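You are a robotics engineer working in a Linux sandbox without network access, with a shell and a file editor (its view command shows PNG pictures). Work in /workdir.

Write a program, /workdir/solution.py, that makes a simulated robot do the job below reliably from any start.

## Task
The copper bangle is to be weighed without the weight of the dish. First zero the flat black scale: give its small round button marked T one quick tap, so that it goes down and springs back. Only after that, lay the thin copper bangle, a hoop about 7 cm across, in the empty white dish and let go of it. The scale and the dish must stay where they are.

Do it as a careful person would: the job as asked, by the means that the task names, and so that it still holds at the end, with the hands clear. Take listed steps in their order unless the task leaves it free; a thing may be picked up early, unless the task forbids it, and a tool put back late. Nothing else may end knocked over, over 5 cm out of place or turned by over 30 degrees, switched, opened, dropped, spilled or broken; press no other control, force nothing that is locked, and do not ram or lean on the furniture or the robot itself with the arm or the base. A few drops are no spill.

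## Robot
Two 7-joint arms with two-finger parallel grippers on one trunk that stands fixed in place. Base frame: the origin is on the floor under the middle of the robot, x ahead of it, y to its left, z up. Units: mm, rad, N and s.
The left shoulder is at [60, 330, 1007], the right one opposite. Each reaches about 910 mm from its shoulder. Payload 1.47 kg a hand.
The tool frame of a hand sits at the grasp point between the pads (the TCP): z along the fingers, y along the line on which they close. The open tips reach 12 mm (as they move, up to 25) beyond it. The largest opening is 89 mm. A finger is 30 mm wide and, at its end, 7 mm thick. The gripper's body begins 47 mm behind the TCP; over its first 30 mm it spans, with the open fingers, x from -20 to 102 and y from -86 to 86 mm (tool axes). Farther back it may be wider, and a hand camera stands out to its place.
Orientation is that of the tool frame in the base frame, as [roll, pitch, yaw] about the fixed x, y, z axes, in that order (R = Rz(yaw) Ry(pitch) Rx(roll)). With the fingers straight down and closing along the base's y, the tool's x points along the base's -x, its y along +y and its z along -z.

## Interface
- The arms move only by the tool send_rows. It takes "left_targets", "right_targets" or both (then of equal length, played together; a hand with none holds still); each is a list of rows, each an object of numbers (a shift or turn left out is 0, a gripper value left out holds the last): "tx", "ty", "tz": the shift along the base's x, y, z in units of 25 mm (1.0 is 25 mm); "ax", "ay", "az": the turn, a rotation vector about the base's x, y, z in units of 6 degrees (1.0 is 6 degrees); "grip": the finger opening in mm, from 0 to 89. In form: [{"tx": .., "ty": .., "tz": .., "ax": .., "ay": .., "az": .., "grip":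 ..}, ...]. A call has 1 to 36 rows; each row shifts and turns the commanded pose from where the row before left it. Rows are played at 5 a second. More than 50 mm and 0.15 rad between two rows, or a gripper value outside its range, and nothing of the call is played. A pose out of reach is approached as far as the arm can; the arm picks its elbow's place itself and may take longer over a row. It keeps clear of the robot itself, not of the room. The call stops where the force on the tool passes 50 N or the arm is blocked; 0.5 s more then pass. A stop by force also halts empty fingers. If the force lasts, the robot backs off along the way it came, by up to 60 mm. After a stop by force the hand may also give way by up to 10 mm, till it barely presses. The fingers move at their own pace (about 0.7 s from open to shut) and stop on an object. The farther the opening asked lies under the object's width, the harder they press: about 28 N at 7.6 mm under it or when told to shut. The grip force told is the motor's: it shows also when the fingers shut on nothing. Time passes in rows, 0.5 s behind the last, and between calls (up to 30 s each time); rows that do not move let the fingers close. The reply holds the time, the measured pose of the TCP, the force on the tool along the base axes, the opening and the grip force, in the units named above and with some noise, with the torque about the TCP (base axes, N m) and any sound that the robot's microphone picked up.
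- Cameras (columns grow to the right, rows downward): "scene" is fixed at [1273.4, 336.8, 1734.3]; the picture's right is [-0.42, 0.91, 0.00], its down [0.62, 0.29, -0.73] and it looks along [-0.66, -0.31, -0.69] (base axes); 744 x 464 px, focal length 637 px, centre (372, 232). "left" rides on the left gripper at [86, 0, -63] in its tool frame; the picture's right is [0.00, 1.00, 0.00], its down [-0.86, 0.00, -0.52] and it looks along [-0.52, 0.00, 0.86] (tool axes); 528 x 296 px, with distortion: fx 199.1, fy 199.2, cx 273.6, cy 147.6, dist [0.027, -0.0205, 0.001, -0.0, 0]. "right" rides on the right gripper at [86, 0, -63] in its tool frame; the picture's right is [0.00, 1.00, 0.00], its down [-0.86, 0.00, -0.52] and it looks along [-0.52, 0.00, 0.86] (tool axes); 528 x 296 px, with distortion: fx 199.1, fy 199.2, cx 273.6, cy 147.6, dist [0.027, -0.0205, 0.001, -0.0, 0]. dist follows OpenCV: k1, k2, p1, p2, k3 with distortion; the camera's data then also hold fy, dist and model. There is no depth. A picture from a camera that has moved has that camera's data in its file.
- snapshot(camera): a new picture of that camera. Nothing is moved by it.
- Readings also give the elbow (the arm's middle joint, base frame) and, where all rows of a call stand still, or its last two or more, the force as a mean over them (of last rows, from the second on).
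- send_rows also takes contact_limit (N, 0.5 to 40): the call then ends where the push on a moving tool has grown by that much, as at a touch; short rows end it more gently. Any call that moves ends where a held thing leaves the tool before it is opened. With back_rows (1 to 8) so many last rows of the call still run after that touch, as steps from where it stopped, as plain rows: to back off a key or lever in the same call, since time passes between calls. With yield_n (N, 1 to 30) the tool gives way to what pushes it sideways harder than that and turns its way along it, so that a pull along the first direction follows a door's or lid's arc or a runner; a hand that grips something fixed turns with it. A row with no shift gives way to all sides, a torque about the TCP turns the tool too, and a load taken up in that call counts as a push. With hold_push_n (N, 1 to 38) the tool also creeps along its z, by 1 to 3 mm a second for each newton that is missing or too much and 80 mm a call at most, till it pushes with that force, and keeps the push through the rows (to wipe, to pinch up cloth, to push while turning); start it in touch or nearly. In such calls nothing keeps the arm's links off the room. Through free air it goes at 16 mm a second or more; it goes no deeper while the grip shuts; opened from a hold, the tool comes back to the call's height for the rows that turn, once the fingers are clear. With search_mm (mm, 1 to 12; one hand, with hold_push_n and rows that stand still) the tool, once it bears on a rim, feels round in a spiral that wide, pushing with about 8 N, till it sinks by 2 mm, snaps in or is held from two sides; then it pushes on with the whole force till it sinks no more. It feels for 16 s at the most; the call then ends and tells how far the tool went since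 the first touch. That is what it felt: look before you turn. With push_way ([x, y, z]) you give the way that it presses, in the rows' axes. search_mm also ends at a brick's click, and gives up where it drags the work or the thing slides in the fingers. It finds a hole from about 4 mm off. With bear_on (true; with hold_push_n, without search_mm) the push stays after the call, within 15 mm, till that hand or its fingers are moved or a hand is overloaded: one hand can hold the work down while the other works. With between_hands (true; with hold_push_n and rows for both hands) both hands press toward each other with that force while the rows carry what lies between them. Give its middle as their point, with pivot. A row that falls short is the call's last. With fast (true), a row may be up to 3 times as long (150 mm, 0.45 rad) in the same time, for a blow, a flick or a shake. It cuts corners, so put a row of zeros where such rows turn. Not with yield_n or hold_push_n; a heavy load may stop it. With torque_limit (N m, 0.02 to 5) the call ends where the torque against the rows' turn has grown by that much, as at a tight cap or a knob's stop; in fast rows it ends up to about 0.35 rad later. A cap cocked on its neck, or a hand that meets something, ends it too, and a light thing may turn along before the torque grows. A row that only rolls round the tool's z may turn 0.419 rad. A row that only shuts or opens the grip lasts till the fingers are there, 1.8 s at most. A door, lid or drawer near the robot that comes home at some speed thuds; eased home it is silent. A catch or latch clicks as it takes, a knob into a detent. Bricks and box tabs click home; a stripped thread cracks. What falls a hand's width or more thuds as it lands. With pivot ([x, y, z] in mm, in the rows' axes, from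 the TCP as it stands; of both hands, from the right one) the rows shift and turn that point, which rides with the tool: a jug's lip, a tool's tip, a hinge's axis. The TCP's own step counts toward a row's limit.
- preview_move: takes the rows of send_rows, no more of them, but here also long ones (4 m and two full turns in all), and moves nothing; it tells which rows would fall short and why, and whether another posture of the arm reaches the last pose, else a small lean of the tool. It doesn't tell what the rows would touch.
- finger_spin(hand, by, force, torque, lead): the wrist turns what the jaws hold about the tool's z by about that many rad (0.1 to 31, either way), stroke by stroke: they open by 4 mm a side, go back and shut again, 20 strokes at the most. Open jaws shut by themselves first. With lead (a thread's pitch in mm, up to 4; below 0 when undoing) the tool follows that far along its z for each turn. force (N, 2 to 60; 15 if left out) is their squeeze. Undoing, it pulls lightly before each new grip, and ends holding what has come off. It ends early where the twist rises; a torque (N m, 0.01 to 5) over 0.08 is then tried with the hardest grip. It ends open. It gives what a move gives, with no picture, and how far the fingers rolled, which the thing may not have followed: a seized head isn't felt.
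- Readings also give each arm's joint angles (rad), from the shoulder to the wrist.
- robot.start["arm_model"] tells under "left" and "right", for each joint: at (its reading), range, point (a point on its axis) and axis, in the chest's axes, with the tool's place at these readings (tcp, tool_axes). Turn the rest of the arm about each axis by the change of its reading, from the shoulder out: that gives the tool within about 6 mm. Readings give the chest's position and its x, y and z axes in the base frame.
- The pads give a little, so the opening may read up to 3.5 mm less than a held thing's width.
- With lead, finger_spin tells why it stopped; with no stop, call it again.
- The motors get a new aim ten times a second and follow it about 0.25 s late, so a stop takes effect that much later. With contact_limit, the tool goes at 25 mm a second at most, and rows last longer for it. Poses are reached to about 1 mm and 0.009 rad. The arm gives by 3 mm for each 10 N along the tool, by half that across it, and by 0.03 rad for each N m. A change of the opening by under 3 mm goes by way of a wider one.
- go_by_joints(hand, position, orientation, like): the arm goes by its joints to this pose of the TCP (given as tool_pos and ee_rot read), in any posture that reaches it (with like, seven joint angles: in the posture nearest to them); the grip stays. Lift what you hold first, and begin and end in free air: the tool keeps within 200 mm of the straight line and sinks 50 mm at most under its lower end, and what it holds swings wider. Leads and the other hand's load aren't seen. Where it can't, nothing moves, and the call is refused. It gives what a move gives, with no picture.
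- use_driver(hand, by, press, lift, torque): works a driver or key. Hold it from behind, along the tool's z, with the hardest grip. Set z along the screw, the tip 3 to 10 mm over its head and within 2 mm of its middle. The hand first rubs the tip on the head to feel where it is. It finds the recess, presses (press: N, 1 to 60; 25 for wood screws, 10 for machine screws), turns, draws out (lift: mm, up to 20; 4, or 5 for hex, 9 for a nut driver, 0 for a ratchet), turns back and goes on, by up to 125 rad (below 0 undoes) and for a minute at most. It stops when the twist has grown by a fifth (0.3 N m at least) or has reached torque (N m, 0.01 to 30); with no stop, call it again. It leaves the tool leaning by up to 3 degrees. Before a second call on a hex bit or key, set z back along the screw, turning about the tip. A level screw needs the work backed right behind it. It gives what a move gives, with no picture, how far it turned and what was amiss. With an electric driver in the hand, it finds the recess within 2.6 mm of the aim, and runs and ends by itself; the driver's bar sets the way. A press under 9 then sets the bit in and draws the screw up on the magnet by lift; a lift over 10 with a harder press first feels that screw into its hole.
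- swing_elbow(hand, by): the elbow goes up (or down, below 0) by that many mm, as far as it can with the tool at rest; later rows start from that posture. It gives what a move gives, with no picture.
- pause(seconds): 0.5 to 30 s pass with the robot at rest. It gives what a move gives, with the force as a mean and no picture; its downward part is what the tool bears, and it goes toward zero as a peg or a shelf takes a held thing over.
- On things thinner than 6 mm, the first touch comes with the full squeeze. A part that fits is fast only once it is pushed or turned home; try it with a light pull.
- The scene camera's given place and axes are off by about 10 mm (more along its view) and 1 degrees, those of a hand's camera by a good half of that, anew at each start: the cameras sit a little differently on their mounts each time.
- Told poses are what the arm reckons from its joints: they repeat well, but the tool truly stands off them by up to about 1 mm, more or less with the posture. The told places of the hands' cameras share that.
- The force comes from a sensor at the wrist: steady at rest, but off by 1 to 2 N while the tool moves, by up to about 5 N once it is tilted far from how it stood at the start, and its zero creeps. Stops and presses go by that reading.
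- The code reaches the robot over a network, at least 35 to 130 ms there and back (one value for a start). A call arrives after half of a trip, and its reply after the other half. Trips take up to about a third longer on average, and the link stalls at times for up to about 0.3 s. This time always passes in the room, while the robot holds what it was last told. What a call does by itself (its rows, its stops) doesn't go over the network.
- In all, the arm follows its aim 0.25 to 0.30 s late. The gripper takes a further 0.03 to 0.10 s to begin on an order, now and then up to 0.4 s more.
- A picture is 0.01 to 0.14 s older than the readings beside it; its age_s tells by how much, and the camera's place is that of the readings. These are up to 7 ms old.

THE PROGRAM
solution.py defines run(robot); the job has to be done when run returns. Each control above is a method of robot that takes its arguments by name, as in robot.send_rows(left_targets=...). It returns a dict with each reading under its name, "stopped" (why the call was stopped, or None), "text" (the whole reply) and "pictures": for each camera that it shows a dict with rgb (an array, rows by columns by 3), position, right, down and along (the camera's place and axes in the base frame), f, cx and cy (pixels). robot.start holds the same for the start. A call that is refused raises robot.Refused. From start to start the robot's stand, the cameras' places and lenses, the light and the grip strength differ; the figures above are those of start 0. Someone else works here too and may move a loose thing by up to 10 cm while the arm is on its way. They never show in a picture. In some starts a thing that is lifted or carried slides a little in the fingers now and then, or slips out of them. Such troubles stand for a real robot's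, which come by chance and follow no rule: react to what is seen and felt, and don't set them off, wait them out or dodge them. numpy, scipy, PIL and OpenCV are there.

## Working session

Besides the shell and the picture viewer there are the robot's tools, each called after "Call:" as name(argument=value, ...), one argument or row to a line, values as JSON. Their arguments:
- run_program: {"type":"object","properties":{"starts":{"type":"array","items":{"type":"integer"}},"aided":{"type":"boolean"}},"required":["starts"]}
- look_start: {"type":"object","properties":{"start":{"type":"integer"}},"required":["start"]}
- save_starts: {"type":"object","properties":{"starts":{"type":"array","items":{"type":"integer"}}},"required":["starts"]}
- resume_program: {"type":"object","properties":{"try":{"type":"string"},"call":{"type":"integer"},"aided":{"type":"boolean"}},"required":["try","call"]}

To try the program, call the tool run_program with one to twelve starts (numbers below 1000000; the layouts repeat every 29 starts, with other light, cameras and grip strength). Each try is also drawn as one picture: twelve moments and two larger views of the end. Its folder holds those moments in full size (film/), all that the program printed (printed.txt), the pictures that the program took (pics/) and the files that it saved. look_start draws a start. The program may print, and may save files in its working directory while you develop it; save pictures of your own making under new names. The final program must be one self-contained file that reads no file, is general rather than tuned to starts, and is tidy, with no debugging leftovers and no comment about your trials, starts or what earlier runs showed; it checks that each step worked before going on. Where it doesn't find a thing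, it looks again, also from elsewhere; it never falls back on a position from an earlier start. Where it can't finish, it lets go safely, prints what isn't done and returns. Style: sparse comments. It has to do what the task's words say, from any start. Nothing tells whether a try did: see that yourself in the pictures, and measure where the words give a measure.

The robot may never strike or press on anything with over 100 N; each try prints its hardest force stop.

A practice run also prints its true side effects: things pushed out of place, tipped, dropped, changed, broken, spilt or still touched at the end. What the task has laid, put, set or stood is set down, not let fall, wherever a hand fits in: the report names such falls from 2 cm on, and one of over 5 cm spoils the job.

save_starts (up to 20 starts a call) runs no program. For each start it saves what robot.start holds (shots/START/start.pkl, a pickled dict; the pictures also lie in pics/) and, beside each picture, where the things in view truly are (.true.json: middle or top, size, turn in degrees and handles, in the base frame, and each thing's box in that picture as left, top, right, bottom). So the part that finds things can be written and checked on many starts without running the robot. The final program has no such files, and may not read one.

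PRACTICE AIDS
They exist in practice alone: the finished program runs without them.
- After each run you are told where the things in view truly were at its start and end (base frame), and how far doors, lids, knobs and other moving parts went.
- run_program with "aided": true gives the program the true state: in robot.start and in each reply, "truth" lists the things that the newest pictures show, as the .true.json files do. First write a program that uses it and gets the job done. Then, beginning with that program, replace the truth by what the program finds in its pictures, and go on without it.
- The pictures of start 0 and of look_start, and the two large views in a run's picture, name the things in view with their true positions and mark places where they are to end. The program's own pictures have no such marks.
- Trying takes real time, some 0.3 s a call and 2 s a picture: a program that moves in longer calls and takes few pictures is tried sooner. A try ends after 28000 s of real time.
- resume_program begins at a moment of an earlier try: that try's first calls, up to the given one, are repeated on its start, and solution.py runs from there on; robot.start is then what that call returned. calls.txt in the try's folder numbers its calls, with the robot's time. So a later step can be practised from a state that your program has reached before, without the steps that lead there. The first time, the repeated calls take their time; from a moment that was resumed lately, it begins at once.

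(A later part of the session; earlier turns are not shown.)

Call:
run_program(
  starts=[23,24,25,26,27,28,29,30,31,32,33,34],
  aided=true,
)

```text
start 23: the program ran to its end; ended at 123 s after 77 calls; force stops 0; side effects: none; picture: runs/012_start23/film.png
truly, at the start (base frame, mm): bench scale tare button middle [534.0, -225.0, 769.0], slid to -0.0 (shut 0.0, open 2.0); copper bangle middle [547.0, 250.0, 756.0], turned -90.0 degrees; trinket dish top [648.0, -170.0, 775.0], turned -90.0 degrees; bench scale middle [620.0, -170.0, 759.0], turned -90.0 degrees; trinket dish middle [648.0, -170.0, 779.0], turned -90.0 degrees; turquoise shell pendant middle [530.0, 132.0, 757.0], turned -90.0 degrees; malachite sun pendant middle [535.0, 78.0, 758.0], turned -90.0 degrees; dolphin charm middle [536.0, 153.0, 756.0], turned -90.0 degrees; green stone pendant middle [531.0, 185.0, 759.0], turned -90.0 degrees; lapis sun pendant middle [535.0, 23.0, 758.0], turned -90.0 degrees; linen liner middle [552.0, 150.0, 753.0], turned -90.0 degrees; linen liner middle [552.0, 48.0, 754.0], turned -90.0 degrees; seahorse charm middle [559.0, 158.0, 758.0], turned -90.0 degrees; copper sun charm middle [566.0, 135.0, 758.0], turned -90.0 degrees; fish bead middle [576.0, 112.0, 757.0], turned -90.0 degrees; garnet sun pendant middle [575.0, 50.0, 758.0], turned -90.0 degrees
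truly, at the end (base frame, mm): bench scale tare button middle [534.0, -225.0, 769.0], slid to -0.0 (shut 0.0, open 2.0); copper bangle middle [650.0, -170.0, 777.0], turned 15.0 degrees; trinket dish top [647.0, -169.0, 775.0], turned -90.0 degrees; bench scale middle [620.0, -170.0, 759.0], turned -90.0 degrees; trinket dish middle [647.0, -169.0, 779.0], turned -90.0 degrees; beaded ring earring middle [533.0, 405.0, 752.0], turned -90.0 degrees; beaded ring earring middle [534.0, 378.0, 752.0], turned -90.0 degrees; fluted hoop earring middle [536.0, 460.0, 751.0], turned -90.0 degrees; fluted hoop earring middle [538.0, 491.0, 751.0], turned -90.0 degrees; wire heart earring middle [584.0, 368.0, 753.0], turned -90.0 degrees; wire heart earring middle [583.0, 403.0, 752.0], turned -90.0 degrees; rose quartz earring middle [593.0, 455.0, 754.0], turned -90.0 degrees; linen liner middle [552.0, 252.0, 754.0], turned -90.0 degrees; rose quartz earring middle [586.0, 508.0, 754.0], turned -90.0 degrees; copper sun necklace middle [641.0, 334.0, 753.0], turned -90.0 degrees; oval hoop earring middle [638.0, 378.0, 752.0], turned -90.0 degrees
truly, parts that move: bench scale tare button slides from 0 (shut) to 2 (open) mm: -0 at the start, -0 to -0 on the way, -0 at the end
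FAULT drop0.5
The scale is zeroed and the bangle lies in the dish.

start 24: the program ran to its end; ended at 124 s after 79 calls; force stops 0; side effects: none; picture: runs/012_start24/film.png
truly, at the start (base frame, mm): bench scale tare button middle [584.0, -225.0, 769.0], slid to -0.0 (shut 0.0, open 2.0); copper bangle middle [597.0, 250.0, 756.0], turned -90.0 degrees; trinket dish top [698.0, -170.0, 775.0], turned -90.0 degrees; bench scale middle [670.0, -170.0, 759.0], turned -90.0 degrees; trinket dish middle [698.0, -170.0, 779.0], turned -90.0 degrees; green stone pendant middle [581.0, 185.0, 759.0], turned -90.0 degrees; drop charm middle [577.0, 163.0, 756.0], turned -90.0 degrees; turquoise shell pendant middle [580.0, 132.0, 757.0], turned -90.0 degrees; dolphin charm middle [586.0, 153.0, 756.0], turned -90.0 degrees; shell charm middle [602.0, 148.0, 756.0], turned -90.0 degrees; linen liner middle [602.0, 150.0, 753.0], turned -90.0 degrees; seahorse charm middle [609.0, 158.0, 758.0], turned -90.0 degrees; malachite sun pendant middle [585.0, 78.0, 758.0], turned -90.0 degrees; linen liner middle [602.0, 252.0, 754.0], turned -90.0 degrees; lapis pendant middle [622.0, 182.0, 758.0], turned -90.0 degrees; copper sun charm middle [616.0, 135.0, 758.0], turned -90.0 degrees
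truly, at the end (base frame, mm): bench scale tare button middle [584.0, -225.0, 769.0], slid to -0.0 (shut 0.0, open 2.0); copper bangle middle [698.0, -169.0, 777.0], turned 14.0 degrees; trinket dish top [696.0, -168.0, 775.0], turned -90.0 degrees; bench scale middle [670.0, -170.0, 759.0], turned -90.0 degrees; trinket dish middle [696.0, -168.0, 779.0], turned -90.0 degrees; linen liner middle [602.0, 252.0, 754.0], turned -90.0 degrees; copper sun necklace middle [691.0, 334.0, 753.0], turned -90.0 degrees; green stone pendant middle [581.0, 185.0, 759.0], turned -90.0 degrees; drop charm middle [577.0, 163.0, 756.0], turned -90.0 degrees; wide plain copper ring middle [677.0, 251.0, 765.0], turned -90.0 degrees; lapis pendant middle [622.0, 182.0, 758.0], turned -90.0 degrees; dolphin charm middle [586.0, 153.0, 756.0], turned -90.0 degrees; seahorse charm middle [609.0, 158.0, 758.0], turned -90.0 degrees; turquoise shell pendant middle [580.0, 132.0, 757.0], turned -90.0 degrees; linen liner middle [602.0, 150.0, 753.0], turned -90.0 degrees; shell charm middle [602.0, 148.0, 756.0], turned -90.0 degrees
truly, parts that move: bench scale tare button slides from 0 (shut) to 2 (open) mm: -0 at the start, -0 to -0 on the way, -0 at the end
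FAULT drop1.0
The scale is zeroed and the bangle lies in the dish.

start 25: the program ran to its end; ended at 127 s after 79 calls; force stops 0; side effects: none; picture: runs/012_start25/film.png
truly, at the start (base frame, mm): bench scale tare button middle [584.0, -225.0, 769.0], slid to -0.0 (shut 0.0, open 2.0); copper bangle middle [597.0, 250.0, 756.0], turned -90.0 degrees; trinket dish top [698.0, -170.0, 775.0], turned -90.0 degrees; bench scale middle [670.0, -170.0, 759.0], turned -90.0 degrees; trinket dish middle [698.0, -170.0, 779.0], turned -90.0 degrees; green stone pendant middle [581.0, 185.0, 759.0], turned -90.0 degrees; drop charm middle [577.0, 163.0, 756.0], turned -90.0 degrees; turquoise shell pendant middle [580.0, 132.0, 757.0], turned -90.0 degrees; jewellery brush middle [840.0, -240.0, 767.0], turned -90.0 degrees; dolphin charm middle [586.0, 153.0, 756.0], turned -90.0 degrees; lapis sun pendant middle [585.0, 23.0, 758.0], turned -90.0 degrees; turquoise wrapped pendant middle [822.0, -323.0, 754.0], turned -90.0 degrees; shell charm middle [602.0, 148.0, 756.0], turned -90.0 degrees; linen liner middle [602.0, 150.0, 753.0], turned -90.0 degrees; seahorse charm middle [609.0, 158.0, 758.0], turned -90.0 degrees; malachite sun pendant middle [585.0, 78.0, 758.0], turned -90.0 degrees
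truly, at the end (base frame, mm): bench scale tare button middle [584.0, -225.0, 769.0], slid to -0.0 (shut 0.0, open 2.0); copper bangle middle [697.0, -167.0, 777.0], turned -86.0 degrees; trinket dish top [696.0, -168.0, 775.0], turned -90.0 degrees; bench scale middle [670.0, -170.0, 759.0], turned -90.0 degrees; trinket dish middle [696.0, -168.0, 779.0], turned -90.0 degrees; beaded ring earring middle [584.0, 378.0, 752.0], turned -90.0 degrees; linen liner middle [603.0, 253.0, 754.0], turned -90.0 degrees; copper sun necklace middle [691.0, 334.0, 753.0], turned -90.0 degrees; green stone pendant middle [581.0, 185.0, 759.0], turned -90.0 degrees; drop charm middle [577.0, 163.0, 756.0], turned -90.0 degrees; wide plain copper ring middle [677.0, 251.0, 765.0], turned -90.0 degrees; lapis pendant middle [624.0, 183.0, 758.0], turned -86.0 degrees; dolphin charm middle [586.0, 153.0, 756.0], turned -90.0 degrees; seahorse charm middle [609.0, 158.0, 758.0], turned -90.0 degrees; turquoise shell pendant middle [580.0, 132.0, 757.0], turned -90.0 degrees; linen liner middle [602.0, 150.0, 753.0], turned -90.0 degrees
truly, parts that move: bench scale tare button slides from 0 (shut) to 2 (open) mm: -0 at the start, -0 to -0 on the way, -0 at the end
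FAULT drop1.5
The scale is zeroed and the bangle lies in the dish.

start 26: the program ran to its end; ended at 155 s after 101 calls; force stops 0; side effects: none; picture: runs/012_start26/film.png
truly, at the start (base frame, mm): bench scale tare button middle [584.0, -225.0, 769.0], slid to -0.0 (shut 0.0, open 2.0); copper bangle middle [597.0, 250.0, 756.0], turned -90.0 degrees; trinket dish top [698.0, -170.0, 775.0], turned -90.0 degrees; bench scale middle [670.0, -170.0, 759.0], turned -90.0 degrees; trinket dish middle [698.0, -170.0, 779.0], turned -90.0 degrees; green stone pendant middle [581.0, 185.0, 759.0], turned -90.0 degrees; drop charm middle [577.0, 163.0, 756.0], turned -90.0 degrees; turquoise shell pendant middle [580.0, 132.0, 757.0], turned -90.0 degrees; dolphin charm middle [586.0, 153.0, 756.0], turned -90.0 degrees; shell charm middle [602.0, 148.0, 756.0], turned -90.0 degrees; linen liner middle [602.0, 150.0, 753.0], turned -90.0 degrees; seahorse charm middle [609.0, 158.0, 758.0], turned -90.0 degrees; malachite sun pendant middle [585.0, 78.0, 758.0], turned -90.0 degrees; lapis pendant middle [622.0, 182.0, 758.0], turned -90.0 degrees; copper sun charm middle [616.0, 135.0, 758.0], turned -90.0 degrees; linen liner middle [602.0, 252.0, 754.0], turned -90.0 degrees
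truly, at the end (base frame, mm): bench scale tare button middle [584.0, -225.0, 769.0], slid to -0.0 (shut 0.0, open 2.0); copper bangle middle [696.0, -169.0, 777.0], turned -65.0 degrees; trinket dish top [696.0, -168.0, 775.0], turned -90.0 degrees; bench scale middle [670.0, -170.0, 759.0], turned -90.0 degrees; trinket dish middle [696.0, -168.0, 779.0], turned -90.0 degrees; beaded ring earring middle [584.0, 378.0, 752.0], turned -90.0 degrees; linen liner middle [602.0, 252.0, 754.0], turned -90.0 degrees; copper sun necklace middle [691.0, 334.0, 753.0], turned -90.0 degrees; green stone pendant middle [581.0, 184.0, 759.0], turned -90.0 degrees; drop charm middle [577.0, 163.0, 756.0], turned -90.0 degrees; wide plain copper ring middle [677.0, 251.0, 765.0], turned -90.0 degrees; lapis pendant middle [623.0, 182.0, 758.0], turned -90.0 degrees; dolphin charm middle [586.0, 152.0, 756.0], turned -90.0 degrees; seahorse charm middle [608.0, 160.0, 758.0], turned -94.0 degrees
truly, parts that move: bench scale tare button slides from 0 (shut) to 2 (open) mm: -0 at the start, -0 to -0 on the way, -0 at the end
FAULT drop2.0
The scale is zeroed and the bangle lies in the dish.

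start 27: the program ran to its end; ended at 122 s after 77 calls; force stops 0; side effects: none; picture: runs/012_start27/film.png
truly, at the start (base frame, mm): bench scale tare button middle [584.0, -225.0, 769.0], slid to -0.0 (shut 0.0, open 2.0); copper bangle middle [597.0, 250.0, 756.0], turned -90.0 degrees; trinket dish top [698.0, -170.0, 775.0], turned -90.0 degrees; bench scale middle [670.0, -170.0, 759.0], turned -90.0 degrees; trinket dish middle [698.0, -170.0, 779.0], turned -90.0 degrees; turquoise shell pendant middle [580.0, 132.0, 757.0], turned -90.0 degrees; malachite sun pendant middle [585.0, 78.0, 758.0], turned -90.0 degrees; dolphin charm middle [586.0, 153.0, 756.0], turned -90.0 degrees; green stone pendant middle [581.0, 185.0, 759.0], turned -90.0 degrees; lapis sun pendant middle [585.0, 23.0, 758.0], turned -90.0 degrees; shell charm middle [602.0, 148.0, 756.0], turned -90.0 degrees; linen liner middle [602.0, 150.0, 753.0], turned -90.0 degrees; linen liner middle [602.0, 48.0, 754.0], turned -90.0 degrees; seahorse charm middle [609.0, 158.0, 758.0], turned -90.0 degrees; copper sun charm middle [616.0, 135.0, 758.0], turned -90.0 degrees; fish bead middle [626.0, 112.0, 757.0], turned -90.0 degrees
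truly, at the end (base frame, mm): bench scale tare button middle [584.0, -225.0, 769.0], slid to -0.0 (shut 0.0, open 2.0); copper bangle middle [696.0, -169.0, 777.0], turned 157.0 degrees; trinket dish top [696.0, -168.0, 775.0], turned -90.0 degrees; bench scale middle [670.0, -170.0, 759.0], turned -90.0 degrees; trinket dish middle [696.0, -168.0, 779.0], turned -90.0 degrees; beaded ring earring middle [583.0, 405.0, 752.0], turned -90.0 degrees; beaded ring earring middle [584.0, 378.0, 752.0], turned -90.0 degrees; fluted hoop earring middle [586.0, 460.0, 751.0], turned -90.0 degrees; fluted hoop earring middle [588.0, 491.0, 751.0], turned -90.0 degrees; wire heart earring middle [633.0, 403.0, 752.0], turned -90.0 degrees; wire heart earring middle [634.0, 368.0, 753.0], turned -90.0 degrees; rose quartz earring middle [643.0, 455.0, 754.0], turned -90.0 degrees; linen liner middle [602.0, 252.0, 754.0], turned -90.0 degrees; rose quartz earring middle [636.0, 508.0, 754.0], turned -90.0 degrees; copper sun necklace middle [691.0, 334.0, 753.0], turned -90.0 degrees; green stone pendant middle [581.0, 185.0, 759.0], turned -90.0 degrees
truly, parts that move: bench scale tare button slides from 0 (shut) to 2 (open) mm: -0 at the start, -0 to -0 on the way, -0 at the end
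FAULT drop2.5
The scale is zeroed and the bangle lies in the dish.

start 28: the program ran to its end; ended at 150 s after 85 calls; force stops 0; side effects: none; picture: runs/012_start28/film.png
truly, at the start (base frame, mm): bench scale tare button middle [584.0, -225.0, 769.0], slid to -0.0 (shut 0.0, open 2.0); copper bangle middle [597.0, 250.0, 756.0], turned -90.0 degrees; trinket dish top [698.0, -170.0, 775.0], turned -90.0 degrees; bench scale middle [670.0, -170.0, 759.0], turned -90.0 degrees; trinket dish middle [698.0, -170.0, 779.0], turned -90.0 degrees; turquoise shell pendant middle [580.0, 132.0, 757.0], turned -90.0 degrees; green stone pendant middle [581.0, 185.0, 759.0], turned -90.0 degrees; dolphin charm middle [586.0, 153.0, 756.0], turned -90.0 degrees; malachite sun pendant middle [585.0, 78.0, 758.0], turned -90.0 degrees; linen liner middle [602.0, 150.0, 753.0], turned -90.0 degrees; seahorse charm middle [609.0, 158.0, 758.0], turned -90.0 degrees; copper sun charm middle [616.0, 135.0, 758.0], turned -90.0 degrees; lapis sun pendant middle [585.0, 23.0, 758.0], turned -90.0 degrees; fish bead middle [626.0, 112.0, 757.0], turned -90.0 degrees; linen liner middle [602.0, 48.0, 754.0], turned -90.0 degrees; lapis pendant middle [622.0, 182.0, 758.0], turned -90.0 degrees
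truly, at the end (base frame, mm): bench scale tare button middle [584.0, -225.0, 769.0], slid to -0.0 (shut 0.0, open 2.0); copper bangle middle [698.0, -171.0, 777.0], turned 175.0 degrees; trinket dish top [697.0, -169.0, 775.0], turned -90.0 degrees; bench scale middle [670.0, -170.0, 759.0], turned -90.0 degrees; trinket dish middle [697.0, -169.0, 779.0], turned -90.0 degrees; beaded ring earring middle [583.0, 405.0, 752.0], turned -90.0 degrees; beaded ring earring middle [584.0, 378.0, 752.0], turned -90.0 degrees; fluted hoop earring middle [586.0, 460.0, 751.0], turned -90.0 degrees; fluted hoop earring middle [588.0, 491.0, 751.0], turned -90.0 degrees; wire heart earring middle [634.0, 368.0, 753.0], turned -90.0 degrees; wire heart earring middle [633.0, 403.0, 752.0], turned -90.0 degrees; rose quartz earring middle [643.0, 455.0, 754.0], turned -90.0 degrees; linen liner middle [603.0, 253.0, 754.0], turned -90.0 degrees; rose quartz earring middle [636.0, 508.0, 754.0], turned -90.0 degrees; copper sun necklace middle [691.0, 334.0, 753.0], turned -90.0 degrees; green stone pendant middle [581.0, 185.0, 759.0], turned -90.0 degrees
truly, parts that move: bench scale tare button slides from 0 (shut) to 2 (open) mm: -0 at the start, -0 to -0 on the way, -0 at the end
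FAULT drop3.0
The scale is zeroed and the bangle lies in the dish.

start 29: the program ran to its end; ended at 146 s after 83 calls; force stops 0; side effects: none; picture: runs/012_start29/film.png
truly, at the start (base frame, mm): bench scale tare button middle [534.0, -275.0, 769.0], slid to -0.0 (shut 0.0, open 2.0); copper bangle middle [547.0, 200.0, 756.0], turned -90.0 degrees; trinket dish top [648.0, -220.0, 775.0], turned -90.0 degrees; bench scale middle [620.0, -220.0, 759.0], turned -90.0 degrees; trinket dish middle [648.0, -220.0, 779.0], turned -90.0 degrees; green stone pendant middle [531.0, 135.0, 759.0], turned -90.0 degrees; drop charm middle [527.0, 113.0, 756.0], turned -90.0 degrees; turquoise shell pendant middle [530.0, 82.0, 757.0], turned -90.0 degrees; dolphin charm middle [536.0, 103.0, 756.0], turned -90.0 degrees; seahorse charm middle [559.0, 108.0, 758.0], turned -90.0 degrees; shell charm middle [552.0, 98.0, 756.0], turned -90.0 degrees; linen liner middle [552.0, 100.0, 753.0], turned -90.0 degrees; linen liner middle [552.0, 203.0, 754.0], turned -90.0 degrees; lapis pendant middle [572.0, 132.0, 758.0], turned -90.0 degrees; copper sun charm middle [566.0, 86.0, 758.0], turned -90.0 degrees; malachite sun pendant middle [535.0, 28.0, 758.0], turned -90.0 degrees
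truly, at the end (base frame, mm): bench scale tare button middle [534.0, -275.0, 769.0], slid to -0.0 (shut 0.0, open 2.0); copper bangle middle [614.0, -68.0, 766.0], turned -24.0 degrees; trinket dish top [648.0, -220.0, 775.0], turned -90.0 degrees; bench scale middle [620.0, -220.0, 759.0], turned -90.0 degrees; trinket dish middle [648.0, -220.0, 779.0], turned -90.0 degrees; fluted hoop earring middle [536.0, 410.0, 751.0], turned -90.0 degrees; beaded ring earring middle [533.0, 355.0, 752.0], turned -90.0 degrees; fluted hoop earring middle [538.0, 442.0, 751.0], turned -90.0 degrees; beaded ring earring middle [534.0, 328.0, 752.0], turned -90.0 degrees; rose quartz earring middle [593.0, 405.0, 754.0], turned -90.0 degrees; wire heart earring middle [583.0, 353.0, 752.0], turned -90.0 degrees; rose quartz earring middle [586.0, 459.0, 754.0], turned -90.0 degrees; wire heart earring middle [584.0, 318.0, 753.0], turned -90.0 degrees; dark moss agate bracelet middle [525.0, 593.0, 771.0], turned -90.0 degrees; copper sun necklace middle [641.0, 284.0, 753.0], turned -90.0 degrees; large hoop earring middle [642.0, 387.0, 751.0], turned -90.0 degrees
truly, parts that move: bench scale tare button slides from 0 (shut) to 2 (open) mm: -0 at the start, -0 to -0 on the way, -0 at the end
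FAULT drop3.4
Not done: laying the bangle in the dish (the bangle wasn't found).

start 30: the program ran to its end; ended at 163 s after 99 calls; force stops 0; side effects: none; picture: runs/012_start30/film.png
truly, at the start (base frame, mm): bench scale tare button middle [584.0, -175.0, 769.0], slid to -0.0 (shut 0.0, open 2.0); copper bangle middle [597.0, 300.0, 756.0], turned -90.0 degrees; trinket dish top [698.0, -120.0, 775.0], turned -90.0 degrees; bench scale middle [670.0, -120.0, 759.0], turned -90.0 degrees; trinket dish middle [698.0, -120.0, 779.0], turned -90.0 degrees; green stone pendant middle [581.0, 235.0, 759.0], turned -90.0 degrees; turquoise shell pendant middle [580.0, 182.0, 757.0], turned -90.0 degrees; dolphin charm middle [586.0, 203.0, 756.0], turned -90.0 degrees; malachite sun pendant middle [585.0, 128.0, 758.0], turned -90.0 degrees; linen liner middle [602.0, 200.0, 753.0], turned -90.0 degrees; seahorse charm middle [609.0, 208.0, 758.0], turned -90.0 degrees; copper sun charm middle [616.0, 185.0, 758.0], turned -90.0 degrees; lapis pendant middle [622.0, 232.0, 758.0], turned -90.0 degrees; linen liner middle [602.0, 302.0, 754.0], turned -90.0 degrees; fish bead middle [626.0, 162.0, 757.0], turned -90.0 degrees; lapis sun pendant middle [585.0, 73.0, 758.0], turned -90.0 degrees
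truly, at the end (base frame, mm): bench scale tare button middle [584.0, -175.0, 769.0], slid to -0.0 (shut 0.0, open 2.0); copper bangle middle [694.0, -119.0, 777.0], turned -13.0 degrees; trinket dish top [693.0, -121.0, 775.0], turned -89.0 degrees; bench scale middle [670.0, -120.0, 759.0], turned -90.0 degrees; trinket dish middle [693.0, -121.0, 779.0], turned -89.0 degrees; beaded ring earring middle [584.0, 428.0, 752.0], turned -90.0 degrees; beaded ring earring middle [583.0, 455.0, 752.0], turned -90.0 degrees; fluted hoop earring middle [586.0, 510.0, 751.0], turned -90.0 degrees; linen liner middle [602.0, 302.0, 754.0], turned -90.0 degrees; wire heart earring middle [634.0, 418.0, 753.0], turned -90.0 degrees; fluted hoop earring middle [588.0, 541.0, 751.0], turned -90.0 degrees; green stone pendant middle [581.0, 235.0, 759.0], turned -90.0 degrees; wire heart earring middle [633.0, 453.0, 752.0], turned -90.0 degrees; drop charm middle [577.0, 213.0, 756.0], turned -90.0 degrees; copper sun necklace middle [691.0, 384.0, 753.0], turned -90.0 degrees; rose quartz earring middle [643.0, 505.0, 754.0], turned -90.0 degrees
truly, parts that move: bench scale tare button slides from 0 (shut) to 2 (open) mm: -0 at the start, -0 to -0 on the way, -0 at the end
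FAULT drop3.8
The scale is zeroed and the bangle lies in the dish.

start 31: the program ran to its end; ended at 187 s after 107 calls; force stops 0; side effects: none; picture: runs/012_start31/film.png
truly, at the start (base frame, mm): bench scale tare button middle [534.0, -225.0, 769.0], slid to -0.0 (shut 0.0, open 2.0); copper bangle middle [547.0, 250.0, 756.0], turned -90.0 degrees; trinket dish top [648.0, -170.0, 775.0], turned -90.0 degrees; bench scale middle [620.0, -170.0, 759.0], turned -90.0 degrees; trinket dish middle [648.0, -170.0, 779.0], turned -90.0 degrees; green stone pendant middle [531.0, 185.0, 759.0], turned -90.0 degrees; turquoise shell pendant middle [530.0, 132.0, 757.0], turned -90.0 degrees; dolphin charm middle [536.0, 153.0, 756.0], turned -90.0 degrees; shell charm middle [552.0, 148.0, 756.0], turned -90.0 degrees; seahorse charm middle [559.0, 158.0, 758.0], turned -90.0 degrees; linen liner middle [552.0, 150.0, 753.0], turned -90.0 degrees; malachite sun pendant middle [535.0, 78.0, 758.0], turned -90.0 degrees; copper sun charm middle [566.0, 135.0, 758.0], turned -90.0 degrees; lapis pendant middle [572.0, 182.0, 758.0], turned -90.0 degrees; fish bead middle [576.0, 112.0, 757.0], turned -90.0 degrees; linen liner middle [552.0, 252.0, 754.0], turned -90.0 degrees
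truly, at the end (base frame, mm): bench scale tare button middle [534.0, -225.0, 769.0], slid to -0.0 (shut 0.0, open 2.0); copper bangle middle [645.0, -170.0, 777.0], turned -108.0 degrees; trinket dish top [644.0, -171.0, 775.0], turned -90.0 degrees; bench scale middle [620.0, -170.0, 759.0], turned -90.0 degrees; trinket dish middle [644.0, -171.0, 779.0], turned -90.0 degrees; beaded ring earring middle [533.0, 405.0, 752.0], turned -90.0 degrees; beaded ring earring middle [534.0, 378.0, 752.0], turned -90.0 degrees; fluted hoop earring middle [536.0, 460.0, 751.0], turned -90.0 degrees; fluted hoop earring middle [538.0, 491.0, 751.0], turned -90.0 degrees; wire heart earring middle [584.0, 368.0, 753.0], turned -90.0 degrees; wire heart earring middle [583.0, 403.0, 752.0], turned -90.0 degrees; rose quartz earring middle [593.0, 455.0, 754.0], turned -90.0 degrees; linen liner middle [551.0, 252.0, 754.0], turned -90.0 degrees; rose quartz earring middle [586.0, 508.0, 754.0], turned -90.0 degrees; copper sun necklace middle [641.0, 334.0, 753.0], turned -90.0 degrees; oval hoop earring middle [638.0, 378.0, 752.0], turned -90.0 degrees
truly, parts that move: bench scale tare button slides from 0 (shut) to 2 (open) mm: -0 at the start, -0 to -0 on the way, -0 at the end
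FAULT drop4.3
The scale is zeroed and the bangle lies in the dish.

start 32: the program ran to its end; ended at 132 s after 79 calls; force stops 0; side effects: none; picture: runs/012_start32/film.png
truly, at the start (base frame, mm): bench scale tare button middle [584.0, -225.0, 769.0], slid to -0.0 (shut 0.0, open 2.0); copper bangle middle [597.0, 250.0, 756.0], turned -90.0 degrees; trinket dish top [698.0, -170.0, 775.0], turned -90.0 degrees; bench scale middle [670.0, -170.0, 759.0], turned -90.0 degrees; trinket dish middle [698.0, -170.0, 779.0], turned -90.0 degrees; turquoise shell pendant middle [580.0, 132.0, 757.0], turned -90.0 degrees; drop charm middle [577.0, 163.0, 756.0], turned -90.0 degrees; green stone pendant middle [581.0, 185.0, 759.0], turned -90.0 degrees; dolphin charm middle [586.0, 153.0, 756.0], turned -90.0 degrees; malachite sun pendant middle [585.0, 78.0, 758.0], turned -90.0 degrees; shell charm middle [602.0, 148.0, 756.0], turned -90.0 degrees; linen liner middle [602.0, 150.0, 753.0], turned -90.0 degrees; seahorse charm middle [609.0, 158.0, 758.0], turned -90.0 degrees; copper sun charm middle [616.0, 135.0, 758.0], turned -90.0 degrees; lapis pendant middle [622.0, 182.0, 758.0], turned -90.0 degrees; fish bead middle [626.0, 112.0, 757.0], turned -90.0 degrees
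truly, at the end (base frame, mm): bench scale tare button middle [584.0, -225.0, 769.0], slid to -0.0 (shut 0.0, open 2.0); copper bangle middle [699.0, -165.0, 777.0], turned 148.0 degrees; trinket dish top [698.0, -165.0, 775.0], turned -93.0 degrees; bench scale middle [670.0, -170.0, 759.0], turned -90.0 degrees; trinket dish middle [698.0, -165.0, 779.0], turned -93.0 degrees; beaded ring earring middle [583.0, 405.0, 752.0], turned -90.0 degrees; beaded ring earring middle [584.0, 378.0, 752.0], turned -90.0 degrees; fluted hoop earring middle [586.0, 460.0, 751.0], turned -90.0 degrees; fluted hoop earring middle [588.0, 491.0, 751.0], turned -90.0 degrees; wire heart earring middle [634.0, 368.0, 753.0], turned -90.0 degrees; wire heart earring middle [633.0, 403.0, 752.0], turned -90.0 degrees; rose quartz earring middle [643.0, 455.0, 754.0], turned -90.0 degrees; linen liner middle [602.0, 252.0, 754.0], turned -90.0 degrees; rose quartz earring middle [636.0, 508.0, 754.0], turned -90.0 degrees; copper sun necklace middle [691.0, 334.0, 753.0], turned -90.0 degrees; green stone pendant middle [581.0, 185.0, 759.0], turned -90.0 degrees
truly, parts that move: bench scale tare button slides from 0 (shut) to 2 (open) mm: -0 at the start, -0 to -0 on the way, -0 at the end
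FAULT drop4.7
The scale is zeroed and the bangle lies in the dish.

start 33: the program ran to its end; ended at 103 s after 66 calls; force stops 0; side effects: none; picture: runs/012_start33/film.png
truly, at the start (base frame, mm): bench scale tare button middle [534.0, -275.0, 769.0], slid to -0.0 (shut 0.0, open 2.0); copper bangle middle [547.0, 200.0, 756.0], turned -90.0 degrees; trinket dish top [648.0, -220.0, 775.0], turned -90.0 degrees; bench scale middle [620.0, -220.0, 759.0], turned -90.0 degrees; trinket dish middle [648.0, -220.0, 779.0], turned -90.0 degrees; green stone pendant middle [531.0, 135.0, 759.0], turned -90.0 degrees; drop charm middle [527.0, 113.0, 756.0], turned -90.0 degrees; turquoise shell pendant middle [530.0, 82.0, 757.0], turned -90.0 degrees; dolphin charm middle [536.0, 103.0, 756.0], turned -90.0 degrees; seahorse charm middle [559.0, 108.0, 758.0], turned -90.0 degrees; shell charm middle [552.0, 98.0, 756.0], turned -90.0 degrees; linen liner middle [552.0, 100.0, 753.0], turned -90.0 degrees; lapis pendant middle [572.0, 132.0, 758.0], turned -90.0 degrees; linen liner middle [552.0, 202.0, 754.0], turned -90.0 degrees; copper sun charm middle [566.0, 85.0, 758.0], turned -90.0 degrees; malachite sun pendant middle [535.0, 28.0, 758.0], turned -90.0 degrees
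truly, at the end (base frame, mm): bench scale tare button middle [534.0, -275.0, 769.0], slid to -0.0 (shut 0.0, open 2.0); copper bangle middle [545.0, 201.0, 756.0], turned -94.0 degrees; trinket dish top [648.0, -220.0, 775.0], turned -90.0 degrees; bench scale middle [620.0, -220.0, 759.0], turned -90.0 degrees; trinket dish middle [648.0, -220.0, 779.0], turned -90.0 degrees; copper sun necklace middle [641.0, 284.0, 753.0], turned -90.0 degrees; linen liner middle [552.0, 202.0, 754.0], turned -90.0 degrees; wide plain copper ring middle [627.0, 201.0, 765.0], turned -90.0 degrees; green stone pendant middle [531.0, 135.0, 759.0], turned -90.0 degrees; drop charm middle [527.0, 113.0, 756.0], turned -90.0 degrees; lapis pendant middle [572.0, 132.0, 758.0], turned -90.0 degrees; dolphin charm middle [536.0, 103.0, 756.0], turned -90.0 degrees; linen liner middle [661.0, 202.0, 754.0], turned -90.0 degrees; seahorse charm middle [559.0, 108.0, 758.0], turned -90.0 degrees; linen liner middle [552.0, 100.0, 753.0], turned -90.0 degrees; shell charm middle [552.0, 98.0, 756.0], turned -90.0 degrees
truly, parts that move: bench scale tare button slides from 0 (shut) to 2 (open) mm: -0 at the start, -0 to -0 on the way, -0 at the end
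FAULT nodish
Not done: laying the bangle in the dish (the dish wasn't found).

start 34: the program ran to its end; ended at 93 s after 61 calls; force stops 0; side effects: none; picture: runs/012_start34/film.png
truly, at the start (base frame, mm): bench scale tare button middle [584.0, -175.0, 769.0], slid to -0.0 (shut 0.0, open 2.0); copper bangle middle [597.0, 300.0, 756.0], turned -90.0 degrees; trinket dish top [698.0, -120.0, 775.0], turned -90.0 degrees; bench scale middle [670.0, -120.0, 759.0], turned -90.0 degrees; trinket dish middle [698.0, -120.0, 779.0], turned -90.0 degrees; turquoise shell pendant middle [580.0, 182.0, 757.0], turned -90.0 degrees; malachite sun pendant middle [585.0, 128.0, 758.0], turned -90.0 degrees; dolphin charm middle [586.0, 203.0, 756.0], turned -90.0 degrees; green stone pendant middle [581.0, 235.0, 759.0], turned -90.0 degrees; shell charm middle [602.0, 198.0, 756.0], turned -90.0 degrees; lapis sun pendant middle [585.0, 73.0, 758.0], turned -90.0 degrees; linen liner middle [602.0, 200.0, 753.0], turned -90.0 degrees; seahorse charm middle [609.0, 208.0, 758.0], turned -90.0 degrees; linen liner middle [602.0, 98.0, 754.0], turned -90.0 degrees; copper sun charm middle [616.0, 185.0, 758.0], turned -90.0 degrees; fish bead middle [626.0, 162.0, 757.0], turned -90.0 degrees
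truly, at the end (base frame, mm): bench scale tare button middle [584.0, -175.0, 769.0], slid to -0.0 (shut 0.0, open 2.0); copper bangle middle [701.0, -121.0, 777.0], turned 24.0 degrees; trinket dish top [698.0, -120.0, 775.0], turned -90.0 degrees; bench scale middle [670.0, -120.0, 759.0], turned -90.0 degrees; trinket dish middle [698.0, -120.0, 779.0], turned -90.0 degrees; beaded ring earring middle [584.0, 428.0, 752.0], turned -90.0 degrees; beaded ring earring middle [583.0, 455.0, 752.0], turned -90.0 degrees; fluted hoop earring middle [586.0, 510.0, 751.0], turned -90.0 degrees; linen liner middle [602.0, 302.0, 754.0], turned -90.0 degrees; wire heart earring middle [634.0, 418.0, 753.0], turned -90.0 degrees; fluted hoop earring middle [588.0, 541.0, 751.0], turned -90.0 degrees; green stone pendant middle [581.0, 235.0, 759.0], turned -90.0 degrees; wire heart earring middle [633.0, 453.0, 752.0], turned -90.0 degrees; copper sun necklace middle [691.0, 384.0, 753.0], turned -90.0 degrees; rose quartz earring middle [643.0, 505.0, 754.0], turned -90.0 degrees; dolphin charm middle [586.0, 203.0, 756.0], turned -90.0 degrees
truly, parts that move: bench scale tare button slides from 0 (shut) to 2 (open) mm: -0 at the start, -0 to -0 on the way, -0 at the end
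FAULT blind
The scale is zeroed and the bangle lies in the dish.
```

```bash
cd /workdir; sed -n '/FAULT/,$p' runs/012_start29/log.txt | cut -c1-210
```

```text
FAULT drop at [607.7 -33.7 829.  184.1  -6.1  -6.5]
47 se l 73.6 [607.5, -33.7, 829.2] [0.0, 0.0, 0.2] 29.6 
48 se l 74.8 [607.5, -33.7, 829.2] [-0.2, 0.0, 0.2] 0.0 
49 se l 76.3 [614.3, -97.6, 828.9] [-0.7, -0.3, 0.1] 0.0 
50 se l 77.9 [614.8, -96.8, 1027.8] [0.3, -0.5, -0.5] 0.0 
51 go l 82.5 [399.8, 399.6, 1029.5] [0.0, -0.3, 0.3] 0.0 
52 go r 87.8 [630.2, -137.4, 929.3] [0.2, 0.0, -0.5] 0.0 
53 snap 18 right [('copper bangle', [614.0, -68.0, 766.0], 25), ('trinket dish', [648.0, -220.0, 779.0], 0)]
  search_hoop ((0.66 [615.1 -71.1 770.7   0.    0. ]) (0.58 [747.1 -11.1 746.7  10.4  -6. ]) (0.58 [737.1 -37.1 782.7   0.   12. ]))  0.3s
54 se r 89.6 [630.1, -137.5, 1021.2] [0.1, 0.1, -0.1] 0.0 
55 go r 94.8 [399.7, -400.3, 1019.1] [0.2, 0.0, 0.1] 0.0 
56 snap 19 scene [('copper bangle', [614.0, -68.0, 766.0], 25), ('trinket dish', [648.0, -220.0, 779.0], 0)]
  search_hoop ((0.56 [762.  216.  779.7   0.    0. ]) (0.56 [502.   94.  755.7   0.    0. ]) (0.53 [602.  126.  779.7   0.    0. ]))  0.5s
57 go l 97.2 [450.1, 200.0, 1029.2] [0.4, -0.2, -0.1] 0.0 
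58 snap 20 left [('copper bangle', [614.0, -68.0, 766.0], 25), ('trinket dish', [648.0, -220.0, 779.0], 0)]
  search_hoop ((0.69 [434.  366.  755.7   0.    0. ]) (0.60 [420.  338.  779.7   0.    0. ]) (0.57 [404.  294.  779.7   0.    0. ]))  0.6s
59 go l 103.4 [432.9, 374.5, 929.3] [0.1, 0.0, 0.1] 0.0 
60 snap 21 left [('copper bangle', [614.0, -68.0, 766.0], 25), ('trinket dish', [648.0, -220.0, 779.0], 0)]
  search_hoop ((0.58 [544.  334.  800.7  32.9  19. ]) (0.52 [436.  464.  746.7  32.9  19. ]) (0.52 [552.  374.  770.7 -12.    0. ]))  0.2s
61 se l 105.0 [433.1, 375.0, 1029.1] [-0.2, 0.0, -0.3] 0.0 
62 go l 110.3 [400.2, 400.3, 1029.3] [0.0, 0.1, 0.0] 0.0 
63 go r 112.1 [449.9, -199.4, 1019.5] [0.3, 0.2, 0.0] 0.0 
64 snap 22 right [('copper bangle', [614.0, -68.0, 766.0], 25), ('trinket dish', [648.0, -220.0, 779.0], 0)]
  search_hoop ((0.73 [666.  200.  767.7   0.    0. ]) (0.60 [810.  202.  779.7   0.    0. ]) (0.58 [720.  -28.  779.7   0.    0. ]))  0.4s
65 go r 114.5 [399.8, -400.0, 1018.8] [0.2, -0.4, -0.4] 0.0 
66 go l 119.7 [668.2, 208.6, 929.7] [0.1, 0.2, -0.1] 0.0 
67 snap 23 left [('copper bangle', [614.0, -68.0, 766.0], 25), ('trinket dish', [648.0, -220.0, 779.0], 0)]
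  search_hoop ((0.69 [666.  222.  746.7   0.   12. ]) (0.65 [546.  134.  746.7  38.    0. ]) (0.63 [656.  184.  788.7  38.    0. ]))  0.3s
68 se l 121.3 [667.6, 208.5, 1029.0] [0.2, 0.0, -0.2] 0.0 
69 go l 126.5 [399.8, 400.4, 1029.4] [0.1, 0.0, 0.4] 0.0 
70 snap 24 scene [('copper bangle', [614.0, -68.0, 766.0], 25), ('trinket dish', [648.0, -220.0, 779.0], 0)]
  search_hoop ((0.60 [502.   92.  755.7   0.    0. ]) (0.56 [760.  216.  779.7   0.    0. ]) (0.53 [634.  232.  779.7   0.    0. ]))  0.4s
71 go l 128.6 [499.7, 480.1, 1028.9] [0.0, 0.2, -0.1] 0.0 
72 snap 25 left [('copper bangle', [614.0, -68.0, 766.0], 25), ('trinket dish', [648.0, -220.0, 779.0], 0)]
  search_hoop ((0.46 [770.  540.  755.7   0.    0. ]) (0.46 [538.  538.  755.7   0.    0. ]) (0.44 [702.  530.  779.7   0.    0. ]))  0.4s
73 go l 130.6 [399.4, 399.9, 1029.2] [-0.3, -0.4, 0.4] 0.0 
74 go r 131.8 [499.9, -480.4, 1019.4] [0.1, -0.2, 0.0] 0.0 
75 snap 26 right [('copper bangle', [614.0, -68.0, 766.0], 25), ('trinket dish', [648.0, -220.0, 779.0], 0)]
  search_hoop ((0.51 [ 926.  -560.   779.7    0.     0. ]) (0.39 [ 838.  -560.   779.7    0.     0. ]) (0.30 [ 868.  -528.   779.7    0.     0. ]))  0.6s
76 go r 133.9 [399.5, -399.7, 1019.6] [-0.4, 0.1, 0.4] 0.0 
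77 snap 27 scene [('copper bangle', [614.0, -68.0, 766.0], 25), ('trinket dish', [648.0, -220.0, 779.0], 0)]
  search_hoop ((0.59 [502.   94.  755.7   0.    0. ]) (0.55 [750.  220.  767.7   0.    0. ]) (0.50 [558.  122.  779.7   0.    0. ]))  0.6s
78 go l 137.3 [550.0, 1.7, 1030.1] [-0.2, 0.0, 0.0] 0.0 
79 snap 28 left [('copper bangle', [614.0, -68.0, 766.0], 25), ('trinket dish', [648.0, -220.0, 779.0], 0)]
  search_hoop ((0.56 [740.  -20.  767.7   0.    0. ]) (0.56 [568.  110.  767.7   0.    0. ]) (0.52 [634.  -20.  779.7   0.    0. ]))  0.5s
80 go l 140.7 [400.5, 399.3, 1029.2] [0.1, 0.1, 0.4] 0.0 
81 go r 143.4 [549.8, -0.6, 1019.3] [0.0, 0.0, -0.1] 0.0 
82 snap 29 right [('copper bangle', [614.0, -68.0, 766.0], 25), ('trinket dish', [648.0, -220.0, 779.0], 0)]
  search_hoop ((0.72 [1064.  -104.   779.7    0.     0. ]) (0.71 [1086.  -112.   767.7    0.     0. ]) (0.57 [1108.  -120.   755.7    0.     0. ]))  0.5s
83 go r 146.0 [399.3, -401.4, 1019.8] [1.0, 0.7, 0.7] 0.0 
```

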